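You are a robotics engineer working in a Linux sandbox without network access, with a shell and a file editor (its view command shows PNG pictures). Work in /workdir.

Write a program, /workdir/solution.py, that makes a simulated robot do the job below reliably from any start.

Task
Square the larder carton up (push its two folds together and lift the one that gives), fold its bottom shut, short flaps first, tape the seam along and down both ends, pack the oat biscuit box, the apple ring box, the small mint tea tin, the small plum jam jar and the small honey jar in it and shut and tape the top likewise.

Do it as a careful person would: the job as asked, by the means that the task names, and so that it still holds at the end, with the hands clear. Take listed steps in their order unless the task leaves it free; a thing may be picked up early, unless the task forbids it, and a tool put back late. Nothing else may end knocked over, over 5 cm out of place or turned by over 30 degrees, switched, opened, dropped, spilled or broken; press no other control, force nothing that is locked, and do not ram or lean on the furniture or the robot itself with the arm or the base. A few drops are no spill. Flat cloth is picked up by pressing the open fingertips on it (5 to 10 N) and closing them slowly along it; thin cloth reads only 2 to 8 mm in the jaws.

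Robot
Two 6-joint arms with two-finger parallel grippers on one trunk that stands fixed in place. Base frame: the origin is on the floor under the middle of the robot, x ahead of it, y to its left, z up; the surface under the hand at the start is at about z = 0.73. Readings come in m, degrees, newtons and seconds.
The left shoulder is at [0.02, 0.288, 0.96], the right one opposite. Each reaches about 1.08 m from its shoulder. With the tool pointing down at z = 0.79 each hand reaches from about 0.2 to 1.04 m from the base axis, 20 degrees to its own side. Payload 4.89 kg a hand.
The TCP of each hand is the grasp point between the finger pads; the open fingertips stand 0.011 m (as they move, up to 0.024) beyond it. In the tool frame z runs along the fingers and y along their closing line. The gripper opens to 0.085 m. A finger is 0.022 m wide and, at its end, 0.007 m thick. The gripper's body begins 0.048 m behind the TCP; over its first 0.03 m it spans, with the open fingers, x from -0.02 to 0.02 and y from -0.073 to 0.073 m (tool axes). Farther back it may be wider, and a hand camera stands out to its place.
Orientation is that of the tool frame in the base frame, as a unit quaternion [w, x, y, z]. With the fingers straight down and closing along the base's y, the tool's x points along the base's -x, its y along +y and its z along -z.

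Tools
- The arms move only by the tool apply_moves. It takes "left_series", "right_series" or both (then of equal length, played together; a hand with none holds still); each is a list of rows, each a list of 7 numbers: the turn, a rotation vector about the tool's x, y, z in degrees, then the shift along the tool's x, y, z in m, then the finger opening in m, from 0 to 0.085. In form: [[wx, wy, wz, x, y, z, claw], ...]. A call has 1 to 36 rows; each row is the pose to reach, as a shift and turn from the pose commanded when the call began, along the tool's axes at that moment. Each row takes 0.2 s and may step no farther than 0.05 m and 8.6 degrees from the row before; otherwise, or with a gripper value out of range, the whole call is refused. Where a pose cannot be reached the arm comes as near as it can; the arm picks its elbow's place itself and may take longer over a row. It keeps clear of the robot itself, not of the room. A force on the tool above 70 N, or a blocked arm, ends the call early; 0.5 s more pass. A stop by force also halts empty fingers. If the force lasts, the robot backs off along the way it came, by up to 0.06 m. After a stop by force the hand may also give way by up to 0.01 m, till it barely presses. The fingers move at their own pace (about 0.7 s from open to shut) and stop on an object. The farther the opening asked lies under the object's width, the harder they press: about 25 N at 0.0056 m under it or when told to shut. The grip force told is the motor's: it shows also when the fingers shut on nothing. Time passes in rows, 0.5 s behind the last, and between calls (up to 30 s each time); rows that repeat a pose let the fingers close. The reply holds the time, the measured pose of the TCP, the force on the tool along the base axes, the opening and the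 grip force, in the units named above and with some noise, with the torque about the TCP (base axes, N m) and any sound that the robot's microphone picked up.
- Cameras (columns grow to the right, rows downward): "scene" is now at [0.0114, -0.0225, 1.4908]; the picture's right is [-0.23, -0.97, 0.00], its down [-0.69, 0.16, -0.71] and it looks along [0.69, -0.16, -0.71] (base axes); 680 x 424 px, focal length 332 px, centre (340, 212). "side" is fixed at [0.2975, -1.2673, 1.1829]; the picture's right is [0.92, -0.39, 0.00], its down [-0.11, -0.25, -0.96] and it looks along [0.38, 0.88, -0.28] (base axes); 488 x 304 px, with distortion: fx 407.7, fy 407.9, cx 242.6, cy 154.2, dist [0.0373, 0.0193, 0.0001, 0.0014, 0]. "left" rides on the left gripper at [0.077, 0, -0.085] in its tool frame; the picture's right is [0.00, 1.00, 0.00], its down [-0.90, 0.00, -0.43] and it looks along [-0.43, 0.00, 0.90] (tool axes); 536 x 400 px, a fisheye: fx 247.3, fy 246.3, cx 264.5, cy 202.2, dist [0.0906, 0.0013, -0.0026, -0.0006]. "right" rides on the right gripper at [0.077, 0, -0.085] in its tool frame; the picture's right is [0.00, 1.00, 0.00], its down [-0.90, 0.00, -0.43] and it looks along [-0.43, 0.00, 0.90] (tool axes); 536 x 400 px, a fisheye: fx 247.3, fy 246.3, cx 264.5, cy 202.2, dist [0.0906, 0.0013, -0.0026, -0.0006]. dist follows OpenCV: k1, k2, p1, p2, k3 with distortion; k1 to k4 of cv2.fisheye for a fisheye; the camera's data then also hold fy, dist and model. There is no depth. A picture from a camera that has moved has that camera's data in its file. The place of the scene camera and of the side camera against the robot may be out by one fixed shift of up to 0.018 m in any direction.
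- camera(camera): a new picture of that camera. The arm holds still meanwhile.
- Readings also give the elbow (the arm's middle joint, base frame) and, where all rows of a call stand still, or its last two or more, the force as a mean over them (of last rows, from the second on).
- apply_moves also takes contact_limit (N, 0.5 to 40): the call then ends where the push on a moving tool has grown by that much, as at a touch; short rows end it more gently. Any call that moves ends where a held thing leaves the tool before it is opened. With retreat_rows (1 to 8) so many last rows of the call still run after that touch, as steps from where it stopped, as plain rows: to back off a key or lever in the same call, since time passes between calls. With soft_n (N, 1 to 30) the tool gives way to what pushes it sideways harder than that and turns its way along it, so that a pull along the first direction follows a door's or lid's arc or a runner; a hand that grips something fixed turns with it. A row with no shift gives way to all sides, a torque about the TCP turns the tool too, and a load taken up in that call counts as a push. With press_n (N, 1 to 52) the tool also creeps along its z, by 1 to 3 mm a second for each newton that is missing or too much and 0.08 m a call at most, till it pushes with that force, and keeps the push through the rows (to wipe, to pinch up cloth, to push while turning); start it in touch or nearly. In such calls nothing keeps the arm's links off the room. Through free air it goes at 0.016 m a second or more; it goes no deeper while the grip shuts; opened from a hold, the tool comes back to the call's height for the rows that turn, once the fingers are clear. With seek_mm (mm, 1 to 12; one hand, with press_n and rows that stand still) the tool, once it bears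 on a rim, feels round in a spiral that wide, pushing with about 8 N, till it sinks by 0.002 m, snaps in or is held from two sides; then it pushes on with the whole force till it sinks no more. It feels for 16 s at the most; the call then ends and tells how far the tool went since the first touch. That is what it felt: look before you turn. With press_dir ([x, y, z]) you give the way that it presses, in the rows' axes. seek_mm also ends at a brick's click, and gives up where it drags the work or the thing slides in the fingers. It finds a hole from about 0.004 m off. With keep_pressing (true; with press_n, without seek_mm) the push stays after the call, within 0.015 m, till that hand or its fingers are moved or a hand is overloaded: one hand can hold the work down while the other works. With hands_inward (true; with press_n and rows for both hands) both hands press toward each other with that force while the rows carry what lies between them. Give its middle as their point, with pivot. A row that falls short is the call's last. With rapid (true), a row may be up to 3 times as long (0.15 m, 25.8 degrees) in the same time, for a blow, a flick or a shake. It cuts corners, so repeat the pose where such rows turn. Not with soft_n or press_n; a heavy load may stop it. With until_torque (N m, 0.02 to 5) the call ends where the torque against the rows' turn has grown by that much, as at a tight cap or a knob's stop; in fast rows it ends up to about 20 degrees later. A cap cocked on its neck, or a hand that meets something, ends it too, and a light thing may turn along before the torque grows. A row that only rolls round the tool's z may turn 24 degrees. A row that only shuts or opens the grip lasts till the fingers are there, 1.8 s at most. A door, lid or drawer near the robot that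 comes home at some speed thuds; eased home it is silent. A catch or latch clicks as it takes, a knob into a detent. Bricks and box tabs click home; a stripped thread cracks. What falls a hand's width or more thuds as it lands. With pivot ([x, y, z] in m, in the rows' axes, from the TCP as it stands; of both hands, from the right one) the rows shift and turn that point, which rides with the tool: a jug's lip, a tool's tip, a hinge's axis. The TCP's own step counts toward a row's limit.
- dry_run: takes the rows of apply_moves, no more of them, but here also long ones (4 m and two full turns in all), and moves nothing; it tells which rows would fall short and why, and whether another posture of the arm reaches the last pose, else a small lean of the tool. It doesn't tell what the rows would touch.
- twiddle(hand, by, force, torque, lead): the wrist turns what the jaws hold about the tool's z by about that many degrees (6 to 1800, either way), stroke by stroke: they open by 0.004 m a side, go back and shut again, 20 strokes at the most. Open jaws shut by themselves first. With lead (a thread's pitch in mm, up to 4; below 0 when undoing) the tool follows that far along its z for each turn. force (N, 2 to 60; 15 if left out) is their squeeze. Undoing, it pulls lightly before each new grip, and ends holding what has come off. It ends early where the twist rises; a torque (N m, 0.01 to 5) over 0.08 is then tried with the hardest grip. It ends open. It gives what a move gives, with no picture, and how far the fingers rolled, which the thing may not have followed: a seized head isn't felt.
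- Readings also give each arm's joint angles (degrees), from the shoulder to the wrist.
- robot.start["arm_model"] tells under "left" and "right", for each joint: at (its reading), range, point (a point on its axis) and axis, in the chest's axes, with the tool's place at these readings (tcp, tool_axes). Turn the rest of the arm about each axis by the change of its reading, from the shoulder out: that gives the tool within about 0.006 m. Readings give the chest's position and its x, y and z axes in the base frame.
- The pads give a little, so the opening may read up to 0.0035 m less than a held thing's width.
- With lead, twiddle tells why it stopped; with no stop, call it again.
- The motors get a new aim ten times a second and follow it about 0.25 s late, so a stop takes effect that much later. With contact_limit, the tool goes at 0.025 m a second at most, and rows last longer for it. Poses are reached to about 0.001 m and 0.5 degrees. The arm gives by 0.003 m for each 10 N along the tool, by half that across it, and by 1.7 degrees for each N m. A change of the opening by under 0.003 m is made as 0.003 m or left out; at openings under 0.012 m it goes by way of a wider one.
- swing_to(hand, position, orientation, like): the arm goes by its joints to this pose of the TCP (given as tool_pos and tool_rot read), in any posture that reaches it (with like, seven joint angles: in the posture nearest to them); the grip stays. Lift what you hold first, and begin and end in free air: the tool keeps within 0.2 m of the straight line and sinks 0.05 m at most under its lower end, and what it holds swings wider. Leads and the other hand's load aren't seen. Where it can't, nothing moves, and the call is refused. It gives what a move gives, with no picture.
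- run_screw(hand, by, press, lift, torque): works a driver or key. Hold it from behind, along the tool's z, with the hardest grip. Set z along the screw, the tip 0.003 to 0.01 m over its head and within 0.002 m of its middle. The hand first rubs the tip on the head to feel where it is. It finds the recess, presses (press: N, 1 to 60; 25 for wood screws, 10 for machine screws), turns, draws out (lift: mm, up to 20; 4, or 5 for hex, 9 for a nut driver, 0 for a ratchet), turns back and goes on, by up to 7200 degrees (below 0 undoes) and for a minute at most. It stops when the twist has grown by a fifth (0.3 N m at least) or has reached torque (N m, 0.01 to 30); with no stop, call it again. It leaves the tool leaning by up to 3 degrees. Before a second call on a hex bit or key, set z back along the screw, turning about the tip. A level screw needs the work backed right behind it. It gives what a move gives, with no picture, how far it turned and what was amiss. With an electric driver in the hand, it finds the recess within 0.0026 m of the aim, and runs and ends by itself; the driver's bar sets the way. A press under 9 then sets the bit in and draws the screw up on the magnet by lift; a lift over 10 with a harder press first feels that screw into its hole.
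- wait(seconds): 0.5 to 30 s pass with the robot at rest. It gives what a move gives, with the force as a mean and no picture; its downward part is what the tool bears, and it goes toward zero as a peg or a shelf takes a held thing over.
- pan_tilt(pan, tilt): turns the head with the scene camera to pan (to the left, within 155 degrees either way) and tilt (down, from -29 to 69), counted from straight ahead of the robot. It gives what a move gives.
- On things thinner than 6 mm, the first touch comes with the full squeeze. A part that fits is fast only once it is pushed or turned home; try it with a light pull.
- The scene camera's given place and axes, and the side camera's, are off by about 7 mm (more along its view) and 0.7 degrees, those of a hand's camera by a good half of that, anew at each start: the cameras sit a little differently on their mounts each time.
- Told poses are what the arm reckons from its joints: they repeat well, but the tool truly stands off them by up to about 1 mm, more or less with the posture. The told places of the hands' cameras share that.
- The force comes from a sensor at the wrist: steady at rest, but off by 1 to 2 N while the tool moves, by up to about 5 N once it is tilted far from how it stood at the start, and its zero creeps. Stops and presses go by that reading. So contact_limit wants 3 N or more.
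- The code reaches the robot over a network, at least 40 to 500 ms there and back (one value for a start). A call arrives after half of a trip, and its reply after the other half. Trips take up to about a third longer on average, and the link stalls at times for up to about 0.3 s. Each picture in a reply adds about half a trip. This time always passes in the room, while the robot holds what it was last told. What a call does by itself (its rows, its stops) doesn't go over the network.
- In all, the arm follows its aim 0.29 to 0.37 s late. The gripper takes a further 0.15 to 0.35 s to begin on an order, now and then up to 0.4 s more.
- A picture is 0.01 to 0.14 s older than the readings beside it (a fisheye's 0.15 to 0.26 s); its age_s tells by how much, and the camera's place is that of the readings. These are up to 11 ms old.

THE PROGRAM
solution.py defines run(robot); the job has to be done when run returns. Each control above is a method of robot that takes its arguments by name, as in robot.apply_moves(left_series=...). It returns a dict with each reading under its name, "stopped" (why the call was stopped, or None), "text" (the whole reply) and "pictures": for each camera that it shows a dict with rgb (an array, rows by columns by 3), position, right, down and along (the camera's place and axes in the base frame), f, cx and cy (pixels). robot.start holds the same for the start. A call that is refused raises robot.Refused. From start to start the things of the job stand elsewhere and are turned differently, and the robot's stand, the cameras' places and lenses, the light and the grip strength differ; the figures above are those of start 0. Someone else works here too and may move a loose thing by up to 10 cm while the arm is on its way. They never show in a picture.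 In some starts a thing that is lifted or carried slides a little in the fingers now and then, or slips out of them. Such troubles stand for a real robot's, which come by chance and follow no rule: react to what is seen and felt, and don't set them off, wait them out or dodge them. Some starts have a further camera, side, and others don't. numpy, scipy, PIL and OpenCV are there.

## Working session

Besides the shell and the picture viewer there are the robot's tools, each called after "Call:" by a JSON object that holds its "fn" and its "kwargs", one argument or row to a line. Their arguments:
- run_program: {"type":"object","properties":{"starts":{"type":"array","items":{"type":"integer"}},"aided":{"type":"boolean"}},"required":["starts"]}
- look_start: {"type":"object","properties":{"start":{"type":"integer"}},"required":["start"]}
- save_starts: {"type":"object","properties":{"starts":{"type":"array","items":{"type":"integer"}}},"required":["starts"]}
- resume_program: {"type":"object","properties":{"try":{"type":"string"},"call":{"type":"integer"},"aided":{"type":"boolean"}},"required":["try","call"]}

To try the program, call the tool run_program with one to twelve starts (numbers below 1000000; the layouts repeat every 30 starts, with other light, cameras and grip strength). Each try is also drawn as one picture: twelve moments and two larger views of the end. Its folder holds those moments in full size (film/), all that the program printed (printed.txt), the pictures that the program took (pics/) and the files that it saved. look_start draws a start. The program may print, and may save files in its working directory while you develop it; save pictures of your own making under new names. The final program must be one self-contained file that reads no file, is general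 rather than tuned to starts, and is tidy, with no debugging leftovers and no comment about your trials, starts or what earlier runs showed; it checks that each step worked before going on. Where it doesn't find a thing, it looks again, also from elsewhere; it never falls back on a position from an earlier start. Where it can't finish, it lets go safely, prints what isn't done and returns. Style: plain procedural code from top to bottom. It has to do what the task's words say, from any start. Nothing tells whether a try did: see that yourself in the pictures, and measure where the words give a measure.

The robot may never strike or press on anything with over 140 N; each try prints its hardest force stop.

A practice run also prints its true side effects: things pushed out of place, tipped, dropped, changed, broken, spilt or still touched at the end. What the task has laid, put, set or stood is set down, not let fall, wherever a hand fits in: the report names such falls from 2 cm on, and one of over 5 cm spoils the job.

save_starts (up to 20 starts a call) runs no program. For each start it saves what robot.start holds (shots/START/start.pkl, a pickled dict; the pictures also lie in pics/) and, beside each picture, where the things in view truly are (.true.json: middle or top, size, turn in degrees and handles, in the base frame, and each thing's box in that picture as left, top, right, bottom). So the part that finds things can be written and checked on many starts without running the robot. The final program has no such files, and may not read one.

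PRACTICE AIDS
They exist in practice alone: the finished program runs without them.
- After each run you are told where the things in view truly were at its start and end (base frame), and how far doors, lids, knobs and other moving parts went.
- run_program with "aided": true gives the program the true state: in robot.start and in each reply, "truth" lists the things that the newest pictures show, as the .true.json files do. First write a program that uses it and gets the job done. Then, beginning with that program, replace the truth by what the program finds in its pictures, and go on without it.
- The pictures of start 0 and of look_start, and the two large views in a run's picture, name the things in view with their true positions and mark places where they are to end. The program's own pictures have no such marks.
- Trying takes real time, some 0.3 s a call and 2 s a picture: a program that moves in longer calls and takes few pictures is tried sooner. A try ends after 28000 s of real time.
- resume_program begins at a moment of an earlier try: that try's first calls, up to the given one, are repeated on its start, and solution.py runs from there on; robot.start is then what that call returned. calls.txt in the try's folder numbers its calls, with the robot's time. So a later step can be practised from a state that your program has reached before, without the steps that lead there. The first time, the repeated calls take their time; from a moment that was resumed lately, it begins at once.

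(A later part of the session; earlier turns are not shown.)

```bash
cd /workdir; cat src/c_find.py
```

```text
# ---------------------------------------------------------------- finding things

def scene_views():
    """Pictures from the head with the arms out of the way: as it stands, then turned aside."""
    park('left', 'right')
    yield snap('scene')
    for pan in (-35, 10, -15):
        STATE['robot'].pan_tilt(pan=pan, tilt=45)
        yield snap('scene')


def find_on_table(name, body, yaw, turn):
    for view in scene_views():
        poses = [search(view, body, [0.8, y, yaw], 0.3, turn, 0.012) for y in (-0.6, -0.1)]
        pose, score = max(poses, key=lambda found: found[1])
        if score > 0.55:
            return pose
    raise Failed(f'the {name} is not to be seen')


def fit_carton(view, shape, angles):
    fit = np.append(search(view, shape(*angles), STATE['carton'], 0.12, 24, 0.008)[0], angles)
    for gap in (10, 5, 2):
        fit = polish(lambda v: agreement(view, shape(*v[3:]), v, gap, 60) - 1e-5 * np.sum((v[3:] - angles) ** 2),
                     fit, gap * A([8e-4, 8e-4, 0.3] + [1] * len(angles)))
    return agreement(view, shape(*fit[3:]), fit), fit


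def find_carton(shape, *states):
    """Look for the carton near where it last was. Each state is a guess at its shape's angles. Gives pose and angles."""
    states = states or [()]
    corners = corners_of(shape(*states[0]))
    top = corners[:, 2].max()
    for swivel in (35, -80, 150):
        middle = placed((corners.min(0) + corners.max(0)) * [0.5, 0.5, 0], STATE['carton'], TABLE + top)
        view = look('right', middle, 0.34 - 0.45 * top, swivel)
        score, fit = max((fit_carton(view, shape, angles) for angles in states), key=lambda found: found[0])
        note('carton', fit, score, view=view, body=shape(*fit[3:]))
        if score > 0.55:
            moved = np.linalg.norm(fit[:2] - STATE['carton'][:2])
            STATE['carton'] = fit[:3]
            if moved < 0.05:
                return fit[:3], fit[3:]
    raise Failed('the carton is not as expected')


def calibrate():
    """Find how the right camera sits on its mount from three views of the flat carton."""
    for _ in range(3):
        guess = find_on_table('flat carton', FLAT_CARTON, -90, 90)
        STATE['mount']['right'] = np.zeros(6)
        views = [look('right', placed([0.074, 0, 0], guess), height, swivel) for swivel, height in ((175, 0.38), (-80, 0.36), (35, 0.31))]
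        singly = [search(view, FLAT_CARTON, guess, 0.04, 6, 0.008) for view in views]
        fit = np.append(np.mean([pose for pose, _ in singly], 0), np.zeros(6))

        def together(v, gap):
            return [agreement(remounted(view, v[3:]), FLAT_CARTON, v[:3], gap) for view in views]
        for gap in (8, 4, 2):
            fit = polish(lambda v: sum(together(v, gap)), fit, gap * A([7e-4, 7e-4, 0.2] + [7e-4] * 3 + [0.13] * 3))
        note('calibration', fit[:3], fit[3:6] * 1000, fit[6:], together(fit, 3), [s for _, s in singly])
        if all(score > max(0.35, 0.85 * alone) for score, (_, alone) in zip(together(fit, 3), singly)) and np.abs(fit[3:6]).max() < 0.02:
            STATE['carton'], STATE['mount']['right'] = fit[:3], fit[3:]
            STATE['scene shift'] = STATE['scene shift'] + np.append(fit[:2] - guess[:2], 0)
            return
    raise Failed('the views of the flat carton do not agree')


def table_map(view):
    """Points on the table's plane, and which of them are table top, bare table, leaflet and red goods."""
    grid = box(np.arange(0.3, 1.3, 0.01), np.arange(-0.9, 0.7, 0.01), [TABLE]).reshape(100, 160, 3)
    bare, white = (sample(view, layer, grid) > 0.5 for layer in ('table', 'white'))
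    _, labels, sizes, _ = cv2.connectedComponentsWithStats(cv2.erode(bare.astype(np.uint8), np.ones((2, 2))))
    large = (labels > 0) & (sizes[labels, 4] > 0.06 * sizes[1:, 4].max())
    top = cv2.fillConvexPoly(np.zeros(bare.shape, np.uint8), cv2.convexHull(cv2.findNonZero(large.astype(np.uint8))), 1) > 0
    leaflet = cv2.morphologyEx((white & top).astype(np.uint8), cv2.MORPH_CLOSE, np.ones((9, 9)))
    leaflet = cv2.morphologyEx(leaflet, cv2.MORPH_OPEN, np.ones((9, 9))) > 0
    red = (sample(view, 'red', grid + UP * 0.06) > 0.5) & top
    return {'grid': grid, 'top': top, 'bare': bare & top, 'leaflet': leaflet, 'red': red}


def distance_to(mask, points):
    """How far these points are from the marked part of the table's map."""
    distances = cv2.distanceTransform((~mask).astype(np.uint8), cv2.DIST_L2, 5) * 0.01
    cells = np.clip(np.round((points[..., :2] - [0.3, -0.9]) / 0.01), 0, A(mask.shape) - 1).astype(int)
    return distances[cells[..., 0], cells[..., 1]]


def choose_work_place(table, flat):
    """A place for the standing carton: on the table, clear of other things, near both arms."""
    local = (table['grid'] - [*flat[:2], 0]) @ rot(UP, flat[2])
    carton = (np.abs(local[..., 0] - 0.074) < 0.21) & (np.abs(local[..., 1]) < 0.15) & table['top']
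    spots = table['grid'][table['bare'] | carton]
    foot = spots[:, None] + placed(box([-0.115, 0, 0.115], [-0.08, 0, 0.08], [0]), [0, 0, WORK_YAW], 0)
    tall = spots[:, None] + placed([[0.26, 0.03, 0], [0.115, 0.14, 0], [-0.115, 0.14, 0]], [0, 0, WORK_YAW], 0)
    free = distance_to(table['top'] & ~table['bare'] & ~carton, foot)
    lacks = [(12, 0.02 - distance_to(~table['top'], foot) + distance_to(table['top'], foot)),
             (12, 0.02 - distance_to(table['leaflet'], tall)), (4, 0.07 - free), (1.2, 0.15 - free),
             (2, np.linalg.norm(spots[:, None, :2] - BASE['left'][:2], axis=2) - 1.02)]
    cost = np.linalg.norm(spots[:, :2] - [0.66, -0.17], axis=1) + sum(weight * np.maximum(0, lack).max(1) for weight, lack in lacks)
    return np.append(spots[cost.argmin(), :2], WORK_YAW)
```

```bash
cd /workdir; cat src/d_carton.py src/f_pack.py
```

```text
# ---------------------------------------------------------------- squaring, standing, turning over

def square_up():
    """Stop the left fold, push the right one, lift it, and bend the walls past upright."""
    pose = find_carton(lambda: FLAT_CARTON)[0]
    ex, ey = axes_of(pose)
    folds = {'left': placed([-0.111, -0.025, 0], pose), 'right': placed([0.259, -0.025, 0], pose)}
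    inward = {'left': ex, 'right': -ex}
    leans = {}

    def finger(hand, point, tilt):
        side = np.dot(inward[hand], ex)
        axes = rot(ex, leans[hand]) @ rot(ey, -side * tilt) @ frame(-UP, -ey)
        return tip_at(point, axes, 0, (0.011 * min(1, leans[hand] / 5), -0.007 * side))

    def trial(hand, lean):
        leans[hand] = lean
        if hand == 'left':
            return [finger(hand, folds[hand] + 0.02 * ex + 0.02 * UP, 10)]
        return [finger(hand, folds[hand] + 0.015 * ex + 0.02 * UP, 20), finger(hand, folds[hand] - 0.03 * ex + 0.14 * UP, -3)]

    def touch_down(hand, tilt):
        """Feel for the table beside a fold. Gives how high the hand is held up."""
        travel(hand, finger(hand, folds[hand] - 0.009 * inward[hand] + 0.1 * UP, tilt), 0.95)
        nudge(hand, -0.075 * UP)
        if not nudge(hand, -0.035 * UP, step=0.002, touch=4):
            raise Failed('the table is not felt beside the carton')
        note('table', hand, STATE[hand][0][2] - finger(hand, folds[hand], tilt)[0][2])
        return STATE[hand][0][2] - finger(hand, folds[hand], tilt)[0][2]

    for hand, tilt, gap, highest in (('right', 20, 0.004, 0.0065), ('left', 10, 0.0005, 0.005)):
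        first_in_reach(hand, range(0, 40, 3), lambda lean: trial(hand, lean))
        if touch_down(hand, tilt) > highest + STATE['shoves'].count(hand) * 0.003:
            park(*(other for other in BASE if other != hand))
            touch_down(hand, -4)
            move(hand, shifted(STATE[hand], 0.002 * UP), shifted(STATE[hand], 0.002 * UP + 0.04 * inward[hand]), step=0.004)
            nudge(hand, 0.02 * UP - 0.01 * inward[hand])
            STATE['shoves'].append(hand)
            raise Failed('the carton had to be pushed clear of its neighbours first')
        nudge(hand, gap * UP)
    nudge('left', 0.009 * ex, step=0.004)
    unloaded = force('right')
    touched = nudge('right', -0.035 * ex, step=0.002, touch=6)
    stop = folds['left'] + STATE['left'][0] - finger('left', folds['left'], 10)[0]
    fold = folds['right'] + STATE['right'][0] - finger('right', folds['right'], 20)[0]
    note('folds', np.dot(fold - stop, ex))
    if not touched or abs(np.dot(fold - stop, ex) - 0.364) > 0.01:
        raise Failed('the folds are not felt')

    def along(angle):
        return cos(angle) * ex + sin(angle) * UP

    def both(angle, squeeze):
        tilt = np.interp(angle, [35, 85], [10, 42])
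        slide = np.interp(angle, [15, 72], [0, 0.07]) * ex
        share = np.interp(angle, [20, 60], [0.5, 0])
        hinge = fold - 2 * HALF_Y * along(2) + slide
        return {'left': finger('left', stop + slide + share * squeeze * ex + 0.014 * (sin(tilt) - sin(10)) * UP, tilt),
                'right': finger('right', hinge + (2 * HALF_Y - (1 - share) * squeeze) * along(angle), np.interp(angle, [20, 75], [20, -8]))}

    angle, squeeze = 2, 0.024
    play([both(angle, squeeze)], step=0.003, hold=2)
    for goal, wanted in ((2, STATE['push']), (14, STATE['push']), (26, 14), (48, 12), (70, 14), (92, 16), (104, 12), (118, 6)):
        felt = np.dot(force('right') - unloaded, along(angle))
        note('square', angle, squeeze, felt, force('left'))
        if angle >= 26 and felt < 2:
            STATE['push'] += 6
            raise Failed('the fold did not come up')
        eased = squeeze + (wanted - felt) * np.interp(goal, [20, 70], [0.00085, 0.0005])
        way = [both(*pair) for pair in zip(np.linspace(angle, goal, 8)[1:], np.linspace(squeeze, eased, 8)[1:])]
        play(way if goal <= 92 else [{'right': row['right']} for row in way], step=0.006, hold=2)
        angle, squeeze = goal, eased
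        if goal == 92:
            move('left', shifted(STATE['left'], 0.012 * (UP - ex)), shifted(STATE['left'], 0.1 * UP - 0.03 * ex))
            park('left')
    nudge('right', 0.045 * along(220), step=0.002, touch=8)
    move('right', *[both(angle, 0)['right'] for angle in np.linspace(132, 66, 12)], step=0.008)
    nudge('right', 0.03 * ex + 0.05 * UP)
    STATE['carton'] = np.append(pose[:2] + 0.055 * ex[:2], pose[2])
    if find_carton(lying_carton, [88])[1][0] < 55:
        raise Failed('the carton does not stay open')


def set_carton_down():
    felt = nudge('right', -0.05 * UP, step=0.002, touch=4)
    STATE['put down'] = {}
    set_jaws('right', 0.03)
    nudge('right', 0.07 * UP)
    return felt


def stand_up(end):
    """Pinch the upper flap that points at the robot, let the carton hang from it, and set it down."""
    pose, (angle,) = find_carton(partial(lying_carton, shut=end == 'top'), [88])
    ey = axes_of(pose)[1]
    middle = A([HALF_Y * cos(angle), 0, HALF_Y + CARD])
    corners = corners_of(lying_carton(angle, end == 'top')) - middle
    pinch = A([HALF_Y * cos(angle), 0.03 - LONG_CREASE - FLAP, HALF_Y + CARD / 2])
    start = placed(middle + pinch, pose)
    offset = rot(X, -90) @ pinch
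    centre = start - rot(UP, pose[2]) @ offset

    def aims(choice):
        dip, side, final = choice

        def hanging(share, yaw, over, gap):
            turn = rot(UP, yaw) @ rot(X, -90 * share)
            height = TABLE + gap - ((corners - pinch) @ turn.T)[:, 2].min()
            return A([*over[:2], height]), turn @ rot(X, -dip * (1 - share)) @ frame(Y, side * X), 0.0
        ready = start, hanging(0, pose[2], start, 0)[1], 0.05
        goal = placed(offset, [*STATE['work'][:2], final])
        return [shifted(ready, 0.03 * UP - 0.075 * ey), shifted(ready, -0.06 * ey), ready,
                *[hanging(share, pose[2], start, 0.04) for share in np.linspace(0, 1, 16)],
                *[hanging(1, yaw, centre + rot(UP, yaw) @ offset, 0.04) for yaw in np.linspace(pose[2], final, 20)],
                hanging(1, final, goal, 0.04), hanging(1, final, goal, 0.01)]

    way = aims(first_in_reach('right', product(range(10, 34, 2), (1, -1), (WORK_YAW - 180, WORK_YAW)), aims))
    travel('right', way[0])
    move('right', *way[:2], step=0.015)
    if move('right', way[2], step=0.005, touch=6) or not 0.0018 < set_jaws('right', 0) < 0.025:
        set_jaws('right', 0.05)
        move('right', way[1], step=0.015)
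        raise Failed('the flap is not in the jaws')
    note('pinch', STATE['reply']['right_width'], force('right'))
    STATE['put down'] = {'right': set_carton_down}
    move('right', *way[3:], step=0.02, hold=1)
    note('hanging', force('right'))
    STATE['carton'] = STATE['work']
    if not set_carton_down():
        raise Failed('the carton was not felt to stand')
    find_carton(partial(standing_carton, end), [0])


def tip_over():
    """Clamp the end walls between both hands and lay the carton down, its open end toward the right arm."""
    shut = standing_carton('bottom', 0, 90, 90, 90, 90)
    pose = find_carton(lambda: shut)[0]
    ex, ey = axes_of(pose)
    pivot = A([0, -0.02, MIDDLE['bottom'] - TABLE])
    corners = corners_of(shut) - pivot

    def clamp(share, gap, lift, choice):
        ahead, lean = choice
        height = lift - (corners @ rot(X, -90 * share).T)[:, 2].min()
        centre = placed([0, np.interp(share, [0, 1], [pivot[1], ahead]), height], pose)
        turning = rot(ex, 55 - 90 * share) @ frame(cos(40) * ex - sin(40) * UP, -UP)
        still = rot(ex, lean) @ frame(-sin(28) * ex - cos(28) * UP, ex)
        return {'left': tip_at(centre - (HALF_X + CARD + gap) * ex, turning, 0.05, (-0.011, 0)),
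                'right': tip_at(centre + (HALF_X + CARD + gap) * ex, still, 0, (-0.011, 0))}

    choice = first_in_reach('right', product((0.036, 0.01, -0.02), range(0, 85, 5)),
                            lambda c: [clamp(share, gap, 0.02, c)['right'] for share, gap in ((0, 0.018), (0.4, 0), (1, 0.012))])
    for hand in ('right', 'left'):
        travel(hand, clamp(0, 0.018, 0.02, choice)[hand])
    play([clamp(0, 0.01, 0, choice)], step=0.01, hold=2)
    unloaded = {hand: force(hand) for hand in BASE}

    def squeeze():
        return np.dot(force('right') - unloaded['right'] - force('left') + unloaded['left'], ex) / 2

    for gap in (-0.004, -0.006, -0.008):
        play([clamp(0, gap, 0, choice)], step=0.002, hold=2)
        note('clamp', gap, squeeze())
        if squeeze() > 6:
            break
    else:
        raise Failed('the end walls are not felt')
    play([clamp(share, gap, 0.012, choice) for share in np.linspace(0, 1, 24)], step=0.008, hold=1)
    note('turned', squeeze(), force('left'), force('right'))
    play([clamp(1, gap, 0, choice), clamp(1, 0.004, 0, choice)], step=0.002)
    play([clamp(1, 0.012, 0.02, choice)], step=0.01)
    park('left')
    STATE['carton'] = np.append(pose[:2] + choice[0] * ey[:2], pose[2])
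    find_carton(partial(lying_carton, shut=True), [88])


# ---------------------------------------------------------------- folding the flaps

def expect_push(hand, unloaded, low, high, what):
    push = (force(hand) - unloaded)[2]
    note(what, push, force(hand))
    if not low < push < high:
        raise Failed(f'{what}: the push is {push:.0f} N')


def press_down(unloaded, wanted, what):
    """Shift the left hand, which rests on the carton, until it pushes down about that hard. Gives the shift."""
    start = STATE['left'][0]
    for _ in range(4):
        push = (force('left') - unloaded)[2]
        note(what, push, force('left'))
        if abs(push - wanted) < 0.2 * wanted:
            return STATE['left'][0] - start
        nudge('left', np.clip(0.0005 * (push - wanted), -0.003, 0.003) * UP, step=0.003, hold=2)
    raise Failed(f'{what}: the push is {push:.0f} N')


def fold_short_flaps(pose, end):
    """Push both in together and well past flat, so that they stay more than half shut."""
    ex, ey = axes_of(pose)

    def on_face(hand, angle, gap, lean, tilt):
        side, tilt = (1, 0) if hand == 'right' else (-1, tilt)
        axes = rot(ex, lean) @ rot(ey, side * tilt) @ frame(-UP, side * ex)
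        along, normal = cos(angle) * UP - side * sin(angle) * ex, sin(angle) * UP + side * cos(angle) * ex
        crease = placed([side * HALF_X, 0.09 * sin(lean), SHORT_CREASE], pose, MIDDLE[end])
        radius = 0.052 if hand == 'right' else np.interp(angle, [45, 90], [0.046, 0.054])
        return tip_at(crease + radius * along + (CARD + gap + np.abs(normal @ axes[:, :2]) @ [0.011, 0.007]) * normal, axes)

    lean = first_in_reach('right', range(0, 36, 3), lambda a: [shifted(on_face('right', 0, 0.025, a, 0), 0.04 * UP)])
    tilt = first_in_reach('left', (40, 46, 52), lambda a: [on_face('left', angle, 0, lean, a) for angle in (0, 90, 121)])
    for hand in ('right', 'left'):
        travel(hand, on_face(hand, 0, 0.025, lean, tilt), MIDDLE[end] + 0.17)
    play([{hand: on_face(hand, angle, -0.002, lean, tilt) for hand in BASE} for angle in np.linspace(0, 121 if end == 'bottom' else 115, 24)], step=0.006, hold=12)
    note('short flaps', force('left'), force('right'))
    play([{hand: on_face(hand, angle, 0, lean, tilt) for hand in BASE} for angle in np.linspace(110, 50, 7)], step=0.012)
    play([{hand: shifted(STATE[hand], 0.08 * UP) for hand in BASE}], step=0.02)
    park('left')


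def fold_long_flap(pose, end, side, start, half_way):
    """Press on the edge of a long flap, which keeps the carton from sliding, and draw it shut."""
    ex, ey = axes_of(pose)

    def on_edge(angle, lean, up=0.0):
        push = min(16, 5.3 / max(sin(angle), 0.01))
        inward = np.interp(angle, [30, 50, 90], [FLAP, FLAP, FLAP - 0.006]) * sin(angle) - CARD / 2 * cos(angle) - 0.003 * cos(angle) ** 2
        height = FLAP * cos(angle) + CARD * sin(angle) - 0.00036 * push
        point = placed([-0.085, side * (HALF_Y - inward), LONG_CREASE + height + up], pose, MIDDLE[end])
        return tip_at(point, frame(sin(lean) * ex - cos(lean) * UP, -ey), 0, (0, 0.007))

    lean = first_in_reach('left', range(35, 60, 4), lambda a: [on_edge(0, a, 0.02), on_edge(90, a)])
    if np.linalg.norm(STATE['left'][0] - on_edge(start, lean)[0]) > 0.2:
        travel('left', shifted(on_edge(start, lean, 0.03), -0.04 * ex))
    move('left', on_edge(start, lean, 0.02), step=0.02, hold=1)
    unloaded = force('left')
    move('left', on_edge(start, lean, 0.008), on_edge(start, lean), step=0.003, hold=2)
    sunk = press_down(unloaded, 14, 'edge of a long flap')[2] if start < 15 else 0
    move('left', *[on_edge(angle, lean, sunk * cos(angle)) for angle in np.linspace(start, 52, 18)], step=0.004, hold=2)
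    expect_push('left', unloaded, 2, 25, 'long flap half shut')
    half_way()
    move('left', *[on_edge(angle, lean, sunk * cos(angle)) for angle in np.linspace(52, 91, 12)], step=0.005, hold=8)
    expect_push('left', unloaded, 2, 30, 'long flap shut')
    move('left', *[on_edge(angle, lean) for angle in np.linspace(90, 45, 6)], on_edge(45, lean, 0.05), step=0.012)


def fold_long_flaps(pose, end, far, near, left, right):
    """The right hand keeps both short flaps down until the left has a long flap over them."""
    ex, ey = axes_of(pose)
    if left < 38:
        keeper = tip_at(placed([FLAP * (sin(near) - sin(far)) / 2, -0.03, LONG_CREASE - 0.008], pose, MIDDLE[end]), frame(-UP, -ey), OPEN)
        travel('right', shifted(keeper, 0.1 * UP), MIDDLE[end] + 0.2)
        unloaded = force('right')
        move('right', keeper, step=0.012, hold=2, touch=20)
        expect_push('right', unloaded, -3, 15, 'short flaps held')
        away = shifted(keeper, 0.11 * UP - 0.005 * ey), shifted(keeper, 0.14 * UP + 0.05 * ex - 0.1 * ey)
        fold_long_flap(pose, end, 1, left, partial(move, 'right', *away, step=0.02))
    else:
        park('right')
    if right < 38:
        fold_long_flap(pose, end, -1, right, lambda: None)
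    park('left')


def fold_flaps(end):
    """Look how far the flaps are, and fold whichever are next until all lie in."""
    states = (0, 0, 0, 0, 0), (0, 66, 66, 0, 0), (0, 80, 80, 40, 0), (0, 86, 86, 46, 46)
    for _ in range(5):
        pose, (_, far, near, left, right) = find_carton(partial(standing_carton, end), *states)
        if min(far, near) < 50:
            fold_short_flaps(pose, end)
        elif min(left, right) < 38:
            fold_long_flaps(pose, end, far, near, left, right)
        else:
            return
    raise Failed('the flaps do not stay folded')


# ---------------------------------------------------------------- packing

def blocks_around(goods, name):
    """The carton and the other goods as (middle, yaw, half sizes)."""
    carton = STATE['carton']
    blocks = [(placed([0, 0, 0.09], carton), carton[2], A([HALF_X + 0.012, HALF_Y + 0.012, 0.09]))]
    for other, (pose, stand, _) in goods.items():
        if other != name:
            half = A(GOODS[other][:3]) / 2 * ([0.9, 0.9, 1] if GOODS[other][3] else 1)
            blocks.append((placed([0, 0, stand + half[2]], pose), pose[2], half))
    return blocks


def room(aim, blocks):
    """The least gap between the hand's outermost points and these blocks."""
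    half = aim[2] / 2
    points = np.vstack([box([-0.011, 0.011], [-half - 0.011, half + 0.011], [0.015]), box([-0.012, 0.012], [-half - 0.031, half + 0.031], [-0.028]),
                        box([-0.018, 0.018], [-0.07, 0.07], [-0.08]), box([-0.058, 0.06, 0.1], [-0.018, 0.018], [-0.088, -0.115])])
    points = aim[0] + points @ aim[1].T
    return min(np.linalg.norm(np.maximum(np.abs((points - middle) @ rot(UP, yaw)) - sizes, 0), axis=1).min() for middle, yaw, sizes in blocks)


def grasp_of(name, pose, stand, yaw, lean):
    width, height = GOODS[name][1:3]
    axes = frame(-UP, rot(UP, yaw) @ X) @ rot(Y, -lean)
    position, _, _ = tip_at(placed([0, 0, stand + height - 0.018], pose), axes, width)
    return position, axes, width + 0.02


def grasps(hand, name, pose, stand, leans, blocks):
    """Each (yaw, lean) that is in reach and has room for the hand, the roomiest and most upright first."""
    length, width, _, is_round = GOODS[name][:4]
    options = []
    for yaw, lean in product(pose[2] + np.arange(0, 360, 15 if is_round else 90 if length == width else 180), leans):
        aim = grasp_of(name, pose, stand, yaw, lean)
        if reaches(hand, aim, shifted(aim, 0.08 * UP)) and room(aim, blocks) > 0.004:
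            options.append((min(room(aim, blocks), 0.015) - 3e-4 * abs(lean) - 1e-5 * abs(joints_for(hand, *aim[:2])[5]), yaw, lean))
    return [option[1:] for option in sorted(options, reverse=True)]


def packing_leans(name):
    """Leans about the jaws' closing line that keep the hand's body inside the end flaps."""
    return (12, 18, 24) if GOODS[name][4] else (-8, -13, -18)


def look_at_goods(names):
    """Poses of the goods still to pack; the first one named must be among them."""
    for swivel in (35, -80, 150):
        view = look('right', placed([0, 0, 0.06], STATE['goods']), 0.26, swivel)
        goods = find_goods(view, names, STATE['goods'], 0.22)
        note('goods', {n: (np.round(g[0], 4).tolist(), g[1], round(float(g[2]), 2)) for n, g in goods.items()})
        if names[0] in goods:
            return goods
    raise Failed(f'the {names[0]} is not to be seen')


def pick(hand, name, pose, stand, yaw, lean):
    """Grip one of the goods after a last close look. Gives its foot's place in the tool's axes."""
    travel(hand, (*shifted(grasp_of(name, pose, stand, yaw, lean), 0.08 * UP)[:2], OPEN))
    view = snap(hand)
    fits = [(*search(view, top_of(name, height), pose, 0.027, 0 if GOODS[name][3] else 6, 0.003), height) for height in (0, BOARD)]
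    seen, score, height = max(fits, key=lambda fit: fit[1] + 0.05 * (fit[2] == stand))
    note('close look', name, seen, seen - pose, score, height, view=view, body=top_of(name, height))
    if score < 0.55 or np.linalg.norm(seen[:2] - pose[:2]) > 0.02:
        raise Failed(f'the {name} is no longer where it was')
    if hand == 'right':
        yaw, pose, stand = yaw + (0 if GOODS[name][3] else seen[2] - pose[2]), seen, height
    grasp = grasp_of(name, pose, stand, yaw, lean)
    move(hand, shifted(grasp, 0.035 * UP), step=0.02)
    if move(hand, grasp, step=0.005, touch=8):
        raise Failed(f'the fingers met something on the way to the {name}')
    width = set_jaws(hand, GOODS[name][1] - 0.008)
    note('grip', width, STATE['reply'][hand + '_grip_force'])
    if abs(width - GOODS[name][1]) > 0.0065:
        raise Failed(f'the {name} is not in the jaws')
    STATE['put down'] = {hand: partial(set_down, hand, name, (*grasp[:2], STATE[hand][2]))}
    nudge(hand, 0.08 * UP, step=0.015)
    return grasp[1].T @ (placed([0, 0, stand], pose) - grasp[0])


def let_go(hand, name):
    STATE['put down'] = {}
    set_jaws(hand, GOODS[name][1] + 0.006)


def set_down(hand, name, aim):
    travel(hand, shifted(aim, 0.03 * UP), max(1.0, STATE[hand][0][2]))
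    if not nudge(hand, -0.045 * UP, step=0.002, touch=4):
        raise Failed(f'nothing was felt under the {name}')
    let_go(hand, name)
    nudge(hand, 0.08 * UP, step=0.015)


def packing_aim(name, foot, lean, up):
    """The aim with the thing this high over its place. Low down the hand tips toward the middle, to clear the long flaps."""
    pose = STATE['carton']
    ex = axes_of(pose)[0]
    width, height, _, x, side = GOODS[name][1:]
    tilt = np.interp(up, [0.08, 0.16], [13, 0])
    axes = rot(ex, tilt * side) @ frame(-UP, ex if x <= 0 else -ex) @ rot(Y, -lean)
    y = side * (0.022 + (height - 0.018) * sin(tilt))
    return placed([x, y, up + width / 2 * sin(tilt)], pose, FLOOR) - axes @ foot, axes, STATE['right'][2]


def put_in_carton(name, foot, lean):
    aim = partial(packing_aim, name, foot, lean)
    outward = GOODS[name][5] * axes_of(STATE['carton'])[1]
    travel('right', aim(0.19))
    if move('right', *map(aim, (0.16, 0.12, 0.08, 0.012)), step=0.006, touch=6) and STATE['right'][0][2] > aim(0.03)[0][2]:
        raise Failed(f'the {name} met something on the way into the carton')
    nudge('right', 0.003 * (outward + UP))
    touched = nudge('right', -0.025 * UP, step=0.002, touch=4)
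    note('set', name, touched, STATE['right'][0] - aim(0)[0], force('right'))
    if not touched or STATE['right'][0][2] > aim(0.025)[0][2]:
        raise Failed(f'the floor was not felt under the {name}')
    let_go('right', name)
    nudge('right', 0.025 * UP, step=0.005)
    move('right', *map(aim, (0.045, 0.08, 0.12, 0.16)), step=0.02)


def move_to_bare_table(name, goods, table):
    """Set one of the goods down where the right hand can take it for packing. Gives that place, or None."""
    (pose, stand, _), blocks = goods[name], blocks_around(goods, name)
    foot = box([-1, 0, 1], [-1, 1], [0]) * GOODS[name][:3] / 2
    spots = table['grid'][::2, ::2].reshape(-1, 3)
    spots = spots[(distance_to(~table['bare'], spots) > 0.05) & (np.linalg.norm(spots - BASE['right'], axis=1) < 0.97)]
    places = [A([*spot[:2], pose[2] + turn]) for spot in sorted(spots, key=lambda s: np.linalg.norm(s[:2] - pose[:2])) for turn in (0, 45, -45, 90, -90)]
    places = [place for place in places if distance_to(~table['bare'], placed(foot, place)).min() > 0.027]
    for hand in ('left', 'right'):
        for (yaw, lean), place in product(grasps(hand, name, pose, stand, range(-48, 49, 8), blocks)[:12], places[:1000]):
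            aim = grasp_of(name, place, 0, yaw + place[2] - pose[2], lean)
            if reaches(hand, aim, shifted(aim, 0.1 * UP)) and room(aim, blocks) > 0.015 and all(
                    grasps('right', name, place + [0.01, 0.01, error], 0, packing_leans(name), blocks) for error in (-5, 5)):
                pick(hand, name, pose, stand, yaw, lean)
                set_down(hand, name, (*aim[:2], STATE[hand][2]))
                park('left')
                return place
    return None


def make_way(name, goods):
    """Bring a thing within reach or, where others crowd it, move the nearest of them."""
    table = table_map(next(scene_views()))
    for other in sorted(goods, key=lambda n: np.linalg.norm(goods[n][0][:2] - goods[name][0][:2])):
        place = move_to_bare_table(other, goods, table)
        if place is not None:
            goods[other] = place, 0, 1
            goods.update(find_goods(look('right', placed([0, 0, 0.06], place), 0.24), [other], place, 0.03))
            return
    raise Failed(f'the {name} is out of reach')


def pack(names):
    name = names[0]
    find_carton(partial(standing_carton, 'top'))
    goods = look_at_goods(names)
    for _ in range(4):
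        pose, stand, _ = goods[name]
        for yaw, lean in grasps('right', name, pose, stand, packing_leans(name), blocks_around(goods, name)):
            return put_in_carton(name, pick('right', name, pose, stand, yaw, lean), lean)
        make_way(name, goods)
    raise Failed(f'the {name} cannot be gripped for packing')
```

```bash
cd /workdir; cat src/e_tape.py src/g_run.py; cat dev.py
```

```text
# ---------------------------------------------------------------- taping

def tool_in_gun(slant):
    return frame([sin(slant), 0, -cos(slant)], X)


def find_gun():
    guess = STATE['gun']
    for swivel in (20, -80, 150, 35):
        view = look('right', placed([0, 0, 0.05], guess), 0.27, swivel)
        pose, score = search(view, GUN, guess, 0.12, 40, 0.006)
        note('gun', pose, score, view=view, body=GUN)
        if score > 0.55 and np.linalg.norm(pose[:2] - guess[:2]) < 0.05:
            STATE['gun'] = pose
            return pose
        guess = pose if score > 0.55 else find_on_table('tape gun', GUN, 0, 180)
    raise Failed('the tape gun is not to be seen')


def gun_lift(pose, slant, grip, pulls):
    """The nearest place to this pose where the arm can tip the gun up on its nose and lift it, and the aims for that."""
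    home = level(BASE['right'] - placed(grip, pose))

    def way(place, draw):
        start, aims = placed(grip, place), []
        for angle in np.linspace(0, 65, 25):
            gun = rot(UP, place[2]) @ rot(Y, angle)
            aims.append((start - (gun @ (GUN_NOSE - grip))[2] * UP + home * draw * angle / 65, gun @ tool_in_gun(slant), 0.0))
        hanging = rot(UP, place[2]) @ rot(Y, 90) @ tool_in_gun(slant)
        spot = BASE['right'] - 0.52 * home
        return aims + [shifted(aims[-1], 0.03 * UP + 0.01 * home), (A([*spot[:2], TABLE + 0.31]), hanging, 0.0)]

    for pull, twist in sorted(product(pulls, range(-16, 17, 4)), key=lambda change: change[0] / 0.03 + abs(change[1]) / 16):
        place = pose + [*pull * home[:2], twist]
        for draw in np.arange(0, 0.25, 0.02):
            aims = way(place, draw)
            if reaches('right', *aims):
                return place, aims
    raise Failed('the tape gun\'s place is out of reach')


def swivel_to(axes):
    """Turn the right hand about the upright to about these axes, the way round that its wrist allows."""
    position, now, opening = STATE['right']
    ahead = np.degrees(np.arctan2(axes[1, 1], axes[0, 1]) - np.arctan2(now[1, 1], now[0, 1])) % 360

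    def way(angle):
        return [(position, rot(UP, part) @ now, opening) for part in np.linspace(0, angle, 30)]
    move('right', *way(first_in_reach('right', sorted((ahead, ahead - 360), key=abs), way)))


def take_gun():
    pose = find_gun()
    way = gun_lift(pose, GUN_SLANT, GUN_GRIP, [0])[1]
    grasp = placed(GUN_GRIP, pose, TABLE + GUN_MIDDLE), way[0][1], 0.05
    travel('right', shifted(grasp, -0.07 * grasp[1][:, 2] + 0.02 * UP), 0.95)
    move('right', shifted(grasp, -0.04 * grasp[1][:, 2]), grasp, step=0.01, hold=2)
    width = set_jaws('right', 0)
    note('gun grip', width, force('right'))
    if not 0.015 < width < 0.027:
        raise Failed('the gun\'s handle is not in the jaws')
    STATE.setdefault('gun place', pose + STATE['gun offset'])
    STATE['put down'], STATE['gun grip'] = {'right': return_gun}, (GUN_SLANT, GUN_GRIP)
    move('right', *way, step=0.02, hold=2)


def gun_in_hand():
    """Whether the roll is seen in the hand. From it follow the tool's slant against the gun and the gripped point."""
    view = snap('right')
    position, axes, _ = read_aim('right')

    def roll(v):
        gun = axes @ tool_in_gun(v[0]).T
        return {layer: [position + (parts[0] - GUN_MIDDLE * UP - v[1:]) @ gun.T - TABLE * UP] for layer, parts in GUN.items()}
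    fit = np.append(*STATE['gun grip'])
    for gap in (16, 6, 2):
        fit = polish(lambda v: agreement(view, roll(v), np.zeros(3), gap), fit, gap * A([0.2, 4e-4, 2e-4, 4e-4]))
    seen = agreement(view, roll(fit), np.zeros(3)) > 0.5
    note('in hand', fit[0], fit[1:] * 1000, agreement(view, roll(fit), np.zeros(3)), view=view, pose=np.zeros(3), body=roll(fit))
    if seen:
        STATE['gun grip'] = fit[0], fit[1:]
    return seen


def return_gun():
    gun_in_hand()
    place, way = gun_lift(STATE['gun place'], *STATE['gun grip'], (0, 0.01, 0.02, 0.03))
    move('right', (way[-1][0], *STATE['right'][1:]), step=0.03)
    swivel_to(way[-1][1])
    move('right', *way[::-1], step=0.02, hold=1)
    note('gun down', force('right'), place - STATE['gun place'])
    STATE['put down'], STATE['gun'], STATE['gun offset'] = {}, place, STATE.pop('gun place') - place
    set_jaws('right', 0.05)
    nudge('right', -0.06 * STATE['right'][1][:, 2] + 0.02 * UP, step=0.02)


def hold_flaps(pose, end):
    """Press both long flaps shut with the left hand's fingers, which follow the flaps inward."""
    ex = axes_of(pose)[0]

    def holder(lean, angle, up=0.0):
        point = placed([-0.07, 0, LONG_CREASE + 0.051 * cos(angle) + CARD * sin(angle) + up], pose, MIDDLE[end])
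        opening = 2 * (HALF_Y - 0.051 * sin(angle) + CARD * cos(angle))
        return tip_at(point, frame(sin(lean) * ex - cos(lean) * UP, -UP), opening, (0.011, 0))

    lean = first_in_reach('left', range(40, 60, 3), lambda a: [holder(a, 45, 0.045), holder(a, 90)])
    travel('left', holder(lean, 45, 0.045))
    unloaded = force('left')
    move('left', *[holder(lean, angle, -0.004 * (angle - 45) / 45) for angle in range(45, 91, 3)], step=0.01)
    move('left', holder(lean, 90, -0.012), step=0.003, hold=2)
    press_down(unloaded, 18, 'long flaps held')


def hold_beside_seam(pose, end):
    """Move the left hand off the seam, onto the carton's far edge, leaning out of the gun's way."""
    def holder(choice, up):
        lean, bearing = choice
        point = placed([-0.055, 0.062, LONG_CREASE + CARD + up], pose, MIDDLE[end])
        toward = rot(UP, pose[2] - bearing) @ X
        axes = frame(sin(lean) * toward - cos(lean) * UP, np.cross(UP, toward))
        return tip_at(point, axes, 0, (0, -0.007 * np.sign(axes[2, 1])))

    choice = first_in_reach('left', product((48, 56, 64), range(50, 15, -4)), lambda c: [holder(c, 0.02), holder(c, 0)])
    nudge('left', 0.02 * UP, step=0.005)
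    move('left', holder(choice, 0.02), step=0.02, hold=2)
    unloaded = force('left')
    move('left', holder(choice, -0.01), step=0.004, hold=2)
    press_down(unloaded, 20, 'carton held')


def slit(view, pose, end, xs, ys):
    """How strongly the dark line of an untaped seam shows at these places on the carton's top."""
    points = placed(box(xs, ys, [LONG_CREASE + CARD]), pose, MIDDLE[end]).reshape(len(xs), len(ys), 3)
    right, seam, left = (sample(view, 'bright', points + aside * axes_of(pose)[1]) for aside in (-0.004, 0, 0.004))
    return np.nan_to_num(np.clip(np.minimum(left, right) - seam, 0, 1))


def seam_offset(pose, end, tape_web):
    """How far the seam lies to the side of the gun's tape, as the left hand's camera sees them."""
    view = snap('left')
    shifts = np.arange(-0.024, 0.024, 0.0005)
    dark = slit(view, pose, end, np.arange(-0.1, 0.03, 0.003), shifts).mean(0)
    tape = agreement(view, tape_web, np.zeros(3), 2, shifts=shifts[:, None, None] * axes_of(pose)[1])
    note('seam', shifts[dark.argmax()], dark.max(), 'tape', shifts[tape.argmax()], tape.max(), view=view, body=tape_web, pose=np.zeros(3))
    return shifts[dark.argmax()] - shifts[tape.argmax()] if dark.max() > 0.25 and tape.max() > 0.25 else 0


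def roller(x, z, facing, lean, push, gap=0.0):
    """The aim that presses the gun's roller on a point of the seam's path. It allows for the give of arm and grip.

    The point lies x along the seam and z over it, on a face turned up from the far end wall by facing.
    """
    (pose, end), (slant, grip) = STATE['taping'], STATE['gun grip']
    ex, ey = axes_of(pose)
    normal, back = cos(facing) * ex + sin(facing) * UP, sin(facing) * ex - cos(facing) * UP
    nose = sin(lean) * ex - cos(lean) * UP
    gun = np.column_stack([nose, np.cross(-ey, nose), -ey])
    lever = gun @ (ROLLER - grip)
    load = push * (normal + 0.25 * back)
    swing = unit(np.cross(ey, lever))
    give = 0.0004 * (load - 4.5 * UP) + 0.0018 * np.dot(load - 1.9 * UP, swing) * swing
    centre = placed([x, 0, LONG_CREASE + CARD + z], pose, MIDDLE[end]) + (ROLLER_RADIUS + gap) * normal
    return centre + STATE['path shift'] - give - lever, gun @ tool_in_gun(slant), 0.0


def hover(*station):
    STATE['station'] = station
    move('right', roller(*station, 0, 0.012), step=0.015, hold=2)
    STATE['unloaded'] = force('right')


def roll(*stations):
    STATE['station'], STATE['heard'] = stations[-1][:4], ''
    if move('right', *[roller(*station) for station in stations], step=0.004, turn=4, hold=2, touch=20):
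        raise Failed('the tape gun is caught on the carton')
    note('roll', stations[-1], (force('right') - STATE['unloaded']) @ rot(UP, STATE['taping'][0][2]), STATE['reply']['right_width'], STATE['path shift'] @ rot(UP, STATE['taping'][0][2]) * 1000)


def settle(x, z, facing, lean, push):
    """Press the roller on one point, and shift the whole path until the push there is as planned."""
    normal = cos(facing) * axes_of(STATE['taping'][0])[0] + sin(facing) * UP
    give = np.dot(roller(x, z, facing, lean, 0)[0] - roller(x, z, facing, lean, 1)[0], normal)
    for _ in range(5):
        roll((x, z, facing, lean, push))
        excess = np.dot(force('right') - STATE['unloaded'], normal) - push
        STATE['path shift'] = STATE['path shift'] + np.clip(excess * give, -0.005, 0.005) * normal
        if abs(excess) < 2:
            return
    raise Failed('the carton is not felt under the roller')


def lift_off():
    x, z, facing, lean = STATE['station']
    above = roller(x, 0.07, facing, 15, 0, 0.035)
    move('right', roller(x, z, facing, lean, 0, 0.03), step=0.008)
    move('right', above, shifted(above, -0.15 * axes_of(STATE['taping'][0])[1]), step=0.02)


def tab_laid(end, wall):
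    """Whether tape has been heard to come off the roll on this end wall."""
    if 'rip' in STATE['heard']:
        STATE['tabs'].add((end, wall))
    return (end, wall) in STATE['tabs']


def lay_strip(pose, end):
    """Roll one strip up the far end wall, along the seam and down the near end wall, and cut it."""
    ex, ey = axes_of(pose)
    edge = HALF_X + CARD
    STATE['path shift'] = STATE['path shift'] - 0.04 * ey
    hover(0.095, 0, 90, 28)
    settle(0.095, 0, 90, 28, 7)
    nudge('right', 0.02 * UP, step=0.01)
    STATE['path shift'] = STATE['path shift'] + 0.04 * ey - 0.001 * UP
    lean = first_in_reach('right', (-20, -10, 0), lambda a: [roller(edge, z, 0, a, 0, 0.02) for z in (0.02, -TAB)])
    move('right', roller(edge, 0.02, 0, lean, 0, 0.015), step=0.02)
    for aside in (0, 0.007, -0.014):
        STATE['path shift'] = STATE['path shift'] + aside * ey
        hover(edge, -TAB, 0, lean)
        settle(edge, -TAB, 0, lean, 5)
        roll((edge, -TAB, 0, lean, 8), (edge, 0.035 - TAB, 0, lean, 8))
        if tab_laid(end, 'far'):
            break
        nudge('right', 0.02 * ex, step=0.01)
    else:
        raise Failed('the tape does not take')
    roll(*[(edge, 0, facing, lean + (10 - lean) * facing / 90, 7.5) for facing in range(0, 91, 15)])
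    for x, lean in ((0.1, 19), (0.07, 30), (0.02, 30)):
        settle(x, 0, 90, lean, 9)
    roll((0.02, 0, 90, 30, 6))
    hold_beside_seam(pose, end)
    for x, lean in ((0.02, 30), (-0.035, 42), (-0.09, 55)):
        settle(x, 0, 90, lean, 8.5)
    roll((-edge, 0, 90, 60, 7.5), (-edge - 0.015, 0, 90, 62, 5))
    STATE['path shift'] = STATE['path shift'] - 0.004 * ex
    roll((-edge, -0.014, 180, 62, 0, 0.004), (-edge, -0.017, 180, 62, 3))
    settle(-edge, -0.017, 180, 62, 6.5)
    roll((-edge, -TAB, 180, 62, 8))
    tab_laid(end, 'near')
    for lean in (50, 42, 34):
        roll((-edge, -TAB, 180, lean, 6))
        if 'snap' in STATE['heard']:
            break


def tape_seam(pose, end):
    STATE['taping'], STATE['path shift'] = (pose, end), np.zeros(3)
    swivel_to(roller(0, 0, 90, 0, 0)[1])
    if not gun_in_hand():
        raise Failed('the tape gun is not seen in the hand')
    slant, grip = STATE['gun grip']
    move('right', *[roller(HALF_X, 0, 90, 0, 0, gap) for gap in (0.06, 0.015)], step=0.03, hold=2)
    position, axes, _ = read_aim('right')
    web = [position + (part - grip) @ (axes @ tool_in_gun(slant).T).T - TABLE * UP for part in TAPE_WEB]
    STATE['path shift'] = seam_offset(pose, end, {'tape': web}) * axes_of(pose)[1]
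    try:
        lay_strip(pose, end)
    finally:
        if STATE['put down']:
            lift_off()
    nudge('left', 0.03 * UP, step=0.01)


def check_tape(end):
    pose = find_carton(partial(standing_carton, end, 0, 90, 90, 90, 90))[0]
    view = snap('right')
    bare = slit(view, pose, end, np.arange(-0.099, 0.1, 0.002), np.arange(-0.01, 0.01, 0.0005)).reshape(10, 10, -1).mean(1).max()
    band = sample(view, 'orange', placed(box(np.arange(-0.1, 0.1, 0.02), [0, 0.04], [LONG_CREASE + CARD]), pose, MIDDLE[end]))
    note('taped', bare, np.max(band[::2] - band[1::2]))
    if bare > 0.3 or not np.any(band[::2] - band[1::2] > 0.2):
        raise Failed('the seam is not taped all along')
    if (end, 'near') not in STATE['tabs']:
        raise Failed('the tape does not go down the near end')


def tape(end):
    pose = find_carton(partial(standing_carton, end, 0, 86, 86), (46, 46), (90, 90))[0]
    park('right')
    hold_flaps(pose, end)
    pose = find_carton(partial(standing_carton, end, 0, 90, 90, 90, 90))[0]
    take_gun()
    checkpoint('gun in hand', pose=pose)
    tape_seam(pose, end)
    park('left')
    return_gun()
    check_tape(end)


# ---------------------------------------------------------------- the job

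def survey():
    calibrate()
    STATE['gun'] = find_on_table('tape gun', GUN, 0, 180)
    table = table_map(snap('scene'))
    STATE['work'] = choose_work_place(table, STATE['carton'])
    red = table['grid'][table['red']]
    STATE['goods'] = red[np.linalg.norm(red - np.median(red, 0), axis=1) < 0.25].mean(0) * [1, 1, 0]
    note('survey', STATE['gun'], STATE['work'], STATE['goods'])


STEPS = [
    ('find the carton, the tape gun and the goods', survey),
    ('square the carton up', square_up),
    ('stand it bottom up', partial(stand_up, 'bottom')),
    ('fold the bottom shut', partial(fold_flaps, 'bottom')),
    ('tape the bottom', partial(tape, 'bottom')),
    ('tip the carton over', tip_over),
    ('stand it top up', partial(stand_up, 'top')),
    *[('pack the ' + name, partial(pack, list(GOODS)[i:])) for i, name in enumerate(GOODS)],
    ('fold the top shut', partial(fold_flaps, 'top')),
    ('tape the top', partial(tape, 'top')),
    ('take the hands away', partial(park, 'left', 'right')),
]


def begin(robot):
    STATE.update({'robot': robot, 'reply': robot.start, 'put down': {}, 'heard': '', 'tabs': set(), 'push': 43, 'shoves': [],
                  'gun offset': np.zeros(3), 'scene shift': np.zeros(3), 'mount': {camera: np.zeros(6) for camera in ('scene', *BASE)}})
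    for hand in BASE:
        STATE[hand] = (None, None, OPEN)
        STATE[hand] = read_aim(hand)


def worked(name, step):
    try:
        step()
    except (Failed, STATE['robot'].Refused) as trouble:
        print(f'{name}: {trouble}')
        return False
    return True


def lower_and_open(hand):
    nudge(hand, (TABLE - STATE[hand][0][2]) * UP, step=0.005, touch=4)
    set_jaws(hand, STATE['reply'][hand + '_width'] + 0.015)


def withdraw(hand):
    position, axes, opening = STATE[hand]
    if position[2] < CLEAR - 0.05:
        move(hand, (position - 0.03 * axes[:, 2] + 0.005 * UP, axes, opening), step=0.01)
    park(hand)


def swing_home(hand):
    position, axes, _ = parking(hand)
    STATE['reply'] = STATE['robot'].swing_to(hand=hand, position=position.tolist(), orientation=np.roll(Rotation.from_matrix(axes).as_quat(), 1).tolist(),
                                             like=np.insert(joints_for(hand, position, axes), 2, 0).tolist())
    STATE[hand] = read_aim(hand)


def back_off():
    """After a failure: put down what is held and take the hands away."""
    for hand in BASE:
        for _ in range(2):
            if hand in STATE['put down']:
                worked('put down', STATE['put down'][hand])
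        if STATE['put down'].pop(hand, None):
            worked('let go', partial(lower_and_open, hand))
        if not worked('take the hand away', partial(withdraw, hand)):
            worked('swing the hand away', partial(swing_home, hand))


def run(robot):
    begin(robot)
    for done, (name, step) in enumerate(STEPS):
        for _ in range(4):
            if worked(name, step):
                break
            back_off()
        else:
            print('Not done:', '; '.join(name for name, _ in STEPS[done:-1]))
            return
    print('The carton is packed and taped shut.')


def note(*args, **kw):
    pass


def checkpoint(*args, **kw):
    pass
import sys, os, pickle, time, traceback, glob, re
sys.path.insert(0, '/workdir')
import numpy as np, cv2
from PIL import Image
import main as M
from main import STATE, A
np.set_printoptions(suppress=True, precision=4, linewidth=200)
LOG = open('log.txt', 'w')
say = print
def print(*a, **k):
    say(*a, file=LOG, flush=True)
    if D.get('loud'): say(*a, flush=True)
D = {'n': 0, 'truth': {}, 'shots': {}, 'sounds': [], 'k': 0}

class Proxy:
    def __init__(self, robot):
        self.robot, self.start, self.Refused = robot, robot.start, robot.Refused
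    def __getattr__(self, name):
        def call(**kw):
            r = getattr(self.robot, name)(**kw)
            if name != 'dry_run': D['n'] += 1
            D['t'] = r.get('time_s', D.get('t'))
            m = re.search(r'heard[^:]*: ?([^\n]*)', r.get('text', ''))
            if m: D['sounds'].append(m.group(1)[:60])
            if name == 'apply_moves' and re.search('short|reach|limit|itself', r['text']) and not r.get('stopped'): print(f"  #{D['n']} TEXT", r['text'][:300].replace('\n', ' '))
            if r.get('stopped') and 'as much as' not in r['stopped']: print(f"  #{D['n']} STOP", r['stopped'][:200])
            if name == 'camera' and r.get('truth'):
                t = r['truth']; D['truth'] = {x['name']: x for x in (t['things'] if isinstance(t, dict) else t)}
                for n, x in D['truth'].items():
                    if 'now' in x or 'goal' in n or 'inside' in n or 'centre' not in x: continue
                    was = D.setdefault('was', {}).get(n); D['was'][n] = x['centre']
                    if was and np.linalg.norm(np.subtract(was, x['centre'])) > 0.006: print(f"     moved {n[-12:]} by {fmt(np.subtract(x['centre'], was))} to {x['centre']} {x.get('yaw')} {x.get('tilt')}")
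            return r
        return call

def fmt(v):
    if isinstance(v, (float, np.floating)): return f'{v:.4g}' if abs(v) < 1 else f'{v:.1f}'
    if isinstance(v, np.ndarray): return '[' + ' '.join(fmt(float(np.round(x, 4))) for x in v.ravel()) + ']'
    if isinstance(v, (list, tuple)): return '(' + ' '.join(map(fmt, v)) + ')'
    if isinstance(v, dict): return '{' + ', '.join(f'{k[:5]}:{fmt(x)}' for k, x in v.items()) + '}'
    return str(v)

def hinges():
    T = D['truth']
    return ' '.join(f"{''.join(w[0] for w in n.split()[2:])}={t['now']:.0f}" for n, t in sorted(T.items()) if 'now' in t) + ' ' + \
        ' '.join(f"{t['centre']} {t['yaw']} {t['tilt']}" for n, t in T.items() if n == 'larder carton')

def overlay(view, body, pose):
    im = view['rgb'].copy()
    for parts in body.values():
        c, r = M.pixels(view, sum(M.outline(view, [M.placed(p, pose) for p in parts], 0.5, 100)) / 2)
        for a, b in zip(c, r): cv2.circle(im, (int(round(a)), int(round(b))), 0, (255, 0, 255), -1)
    return im

def shoot(*cams):
    for c in cams:
        if c in STATE['robot'].start.get('pictures', {}) or c != 'side':
            try: STATE['robot'].camera(camera=c)
            except Exception as e: print('no', c)
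            if D['truth'] and c == 'scene': print('     truth', hinges())

def note(tag, *vals, view=None, body=None, pose=None, image=None):
    snd = (' heard: ' + ' | '.join(D['sounds'])) if D['sounds'] else ''
    D['sounds'] = []
    print(f"  #{D['n']} {D.get('t', 0):.0f}s {tag}:", *map(fmt, vals), snd, flush=True)
    if view is not None:
        if pose is None: pose = next(v for v in vals if isinstance(v, np.ndarray))
        image = overlay(view, body, pose)
        if D['truth'] and tag in ('carton',): print('     truth', hinges())
        for name in ['tape gun'] * (tag == 'gun') + [v for v in vals if isinstance(v, str)]:
            for n, t in D['truth'].items():
                if name in n and 'goal' not in n: print('     truth', n, t.get('centre'), t.get('yaw'))
    if image is not None:
        Image.fromarray(image).save(f"o_{D['n']:03d}_{tag.replace(' ', '_')}.png")
    shoot(*D['shots'].get(tag, ()))

def checkpoint(tag, **kw):
    pickle.dump(({k: v for k, v in STATE.items() if k not in ('robot', 'reply')}, D['n'], D['k'], kw), open(f"state_{D['n']}.pkl", 'wb'))
    print(f"== {tag} (call {D['n']}, {D.get('t', 0):.0f}s, cpu {time.process_time():.0f})", flush=True)

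develop = M.develop
M.develop = lambda p: dict(develop(p), rgb=p['rgb'])
M.note, M.checkpoint = note, checkpoint

def start(robot, resume=None, shots={}, loud=False):
    D['loud'] = loud
    M.begin(Proxy(robot)) if not resume else None
    D['shots'] = shots
    if resume:
        run, n = resume
        state, D['n'], D['k'], kw = pickle.load(open(glob.glob(f'/workdir/runs/{run}*/state_{n}.pkl')[0], 'rb'))
        STATE.update({'heard': '', 'put down': {}, 'tabs': set(), 'push': 43, 'shoves': [], 'gun offset': np.zeros(3), **state}, robot=Proxy(robot), reply=robot.start)
        return kw

def steps(until=None):
    while D['k'] < len(M.STEPS):
        name, step = M.STEPS[D['k']]
        checkpoint(name)
        if name == until: return
        for _ in range(4):
            if attempt(step, name): break
            M.back_off()
        else:
            say('GAVE UP', name); return
        D['k'] += 1
    checkpoint('end'); say('DONE', D.get('t'))

def attempt(step, name=''):
    try:
        step()
        return True
    except Exception as e:
        at = ' '.join(f'{f.name}:{f.lineno}' for f in traceback.extract_tb(e.__traceback__)[1:])
        print(f"FAILED at #{D['n']} {name}: {e!r} @{at}")
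        if not D.get('loud'): say(f"#{D['n']} {name}: {str(e)[:90]}")
        for c in ('scene', 'left', 'right'):
            Image.fromarray(STATE['robot'].camera(camera=c)['pictures'][c]['rgb']).save(f"o_{D['n']:03d}_fail_{c}.png")
        print('     truth', hinges())
M.print = print

def where(tag, *hands):
    for h in hands or ('left', 'right'):
        p, R, _ = M.read_aim(h); r = STATE['reply']
        print(f"  #{D['n']} {tag} {h} p={fmt(p)} err={fmt((p - STATE[h][0]) * 1000)} rot={fmt(M.turn_between(STATE[h][1], R))} F={fmt(M.force(h))} w={r[h + '_width']} q={np.round(r[h + '_joint angles']).astype(int)}")

def trace(*cams):
    play = M.play
    def traced(way, **kw):
        out = play(way, **kw)
        where('', *way[0]); shoot(*cams)
        return out
    M.play = traced

def dry(hand, *aims):
    p, R, _ = STATE[hand]
    rows = [[*M.turn_between(R, a[1]).tolist(), *(R.T @ (a[0] - p)).tolist(), float(a[2])] for a in aims]
    r = STATE['robot'].dry_run(**{hand + '_series': rows})
    return r.get('text', r) if isinstance(r, dict) else r
```

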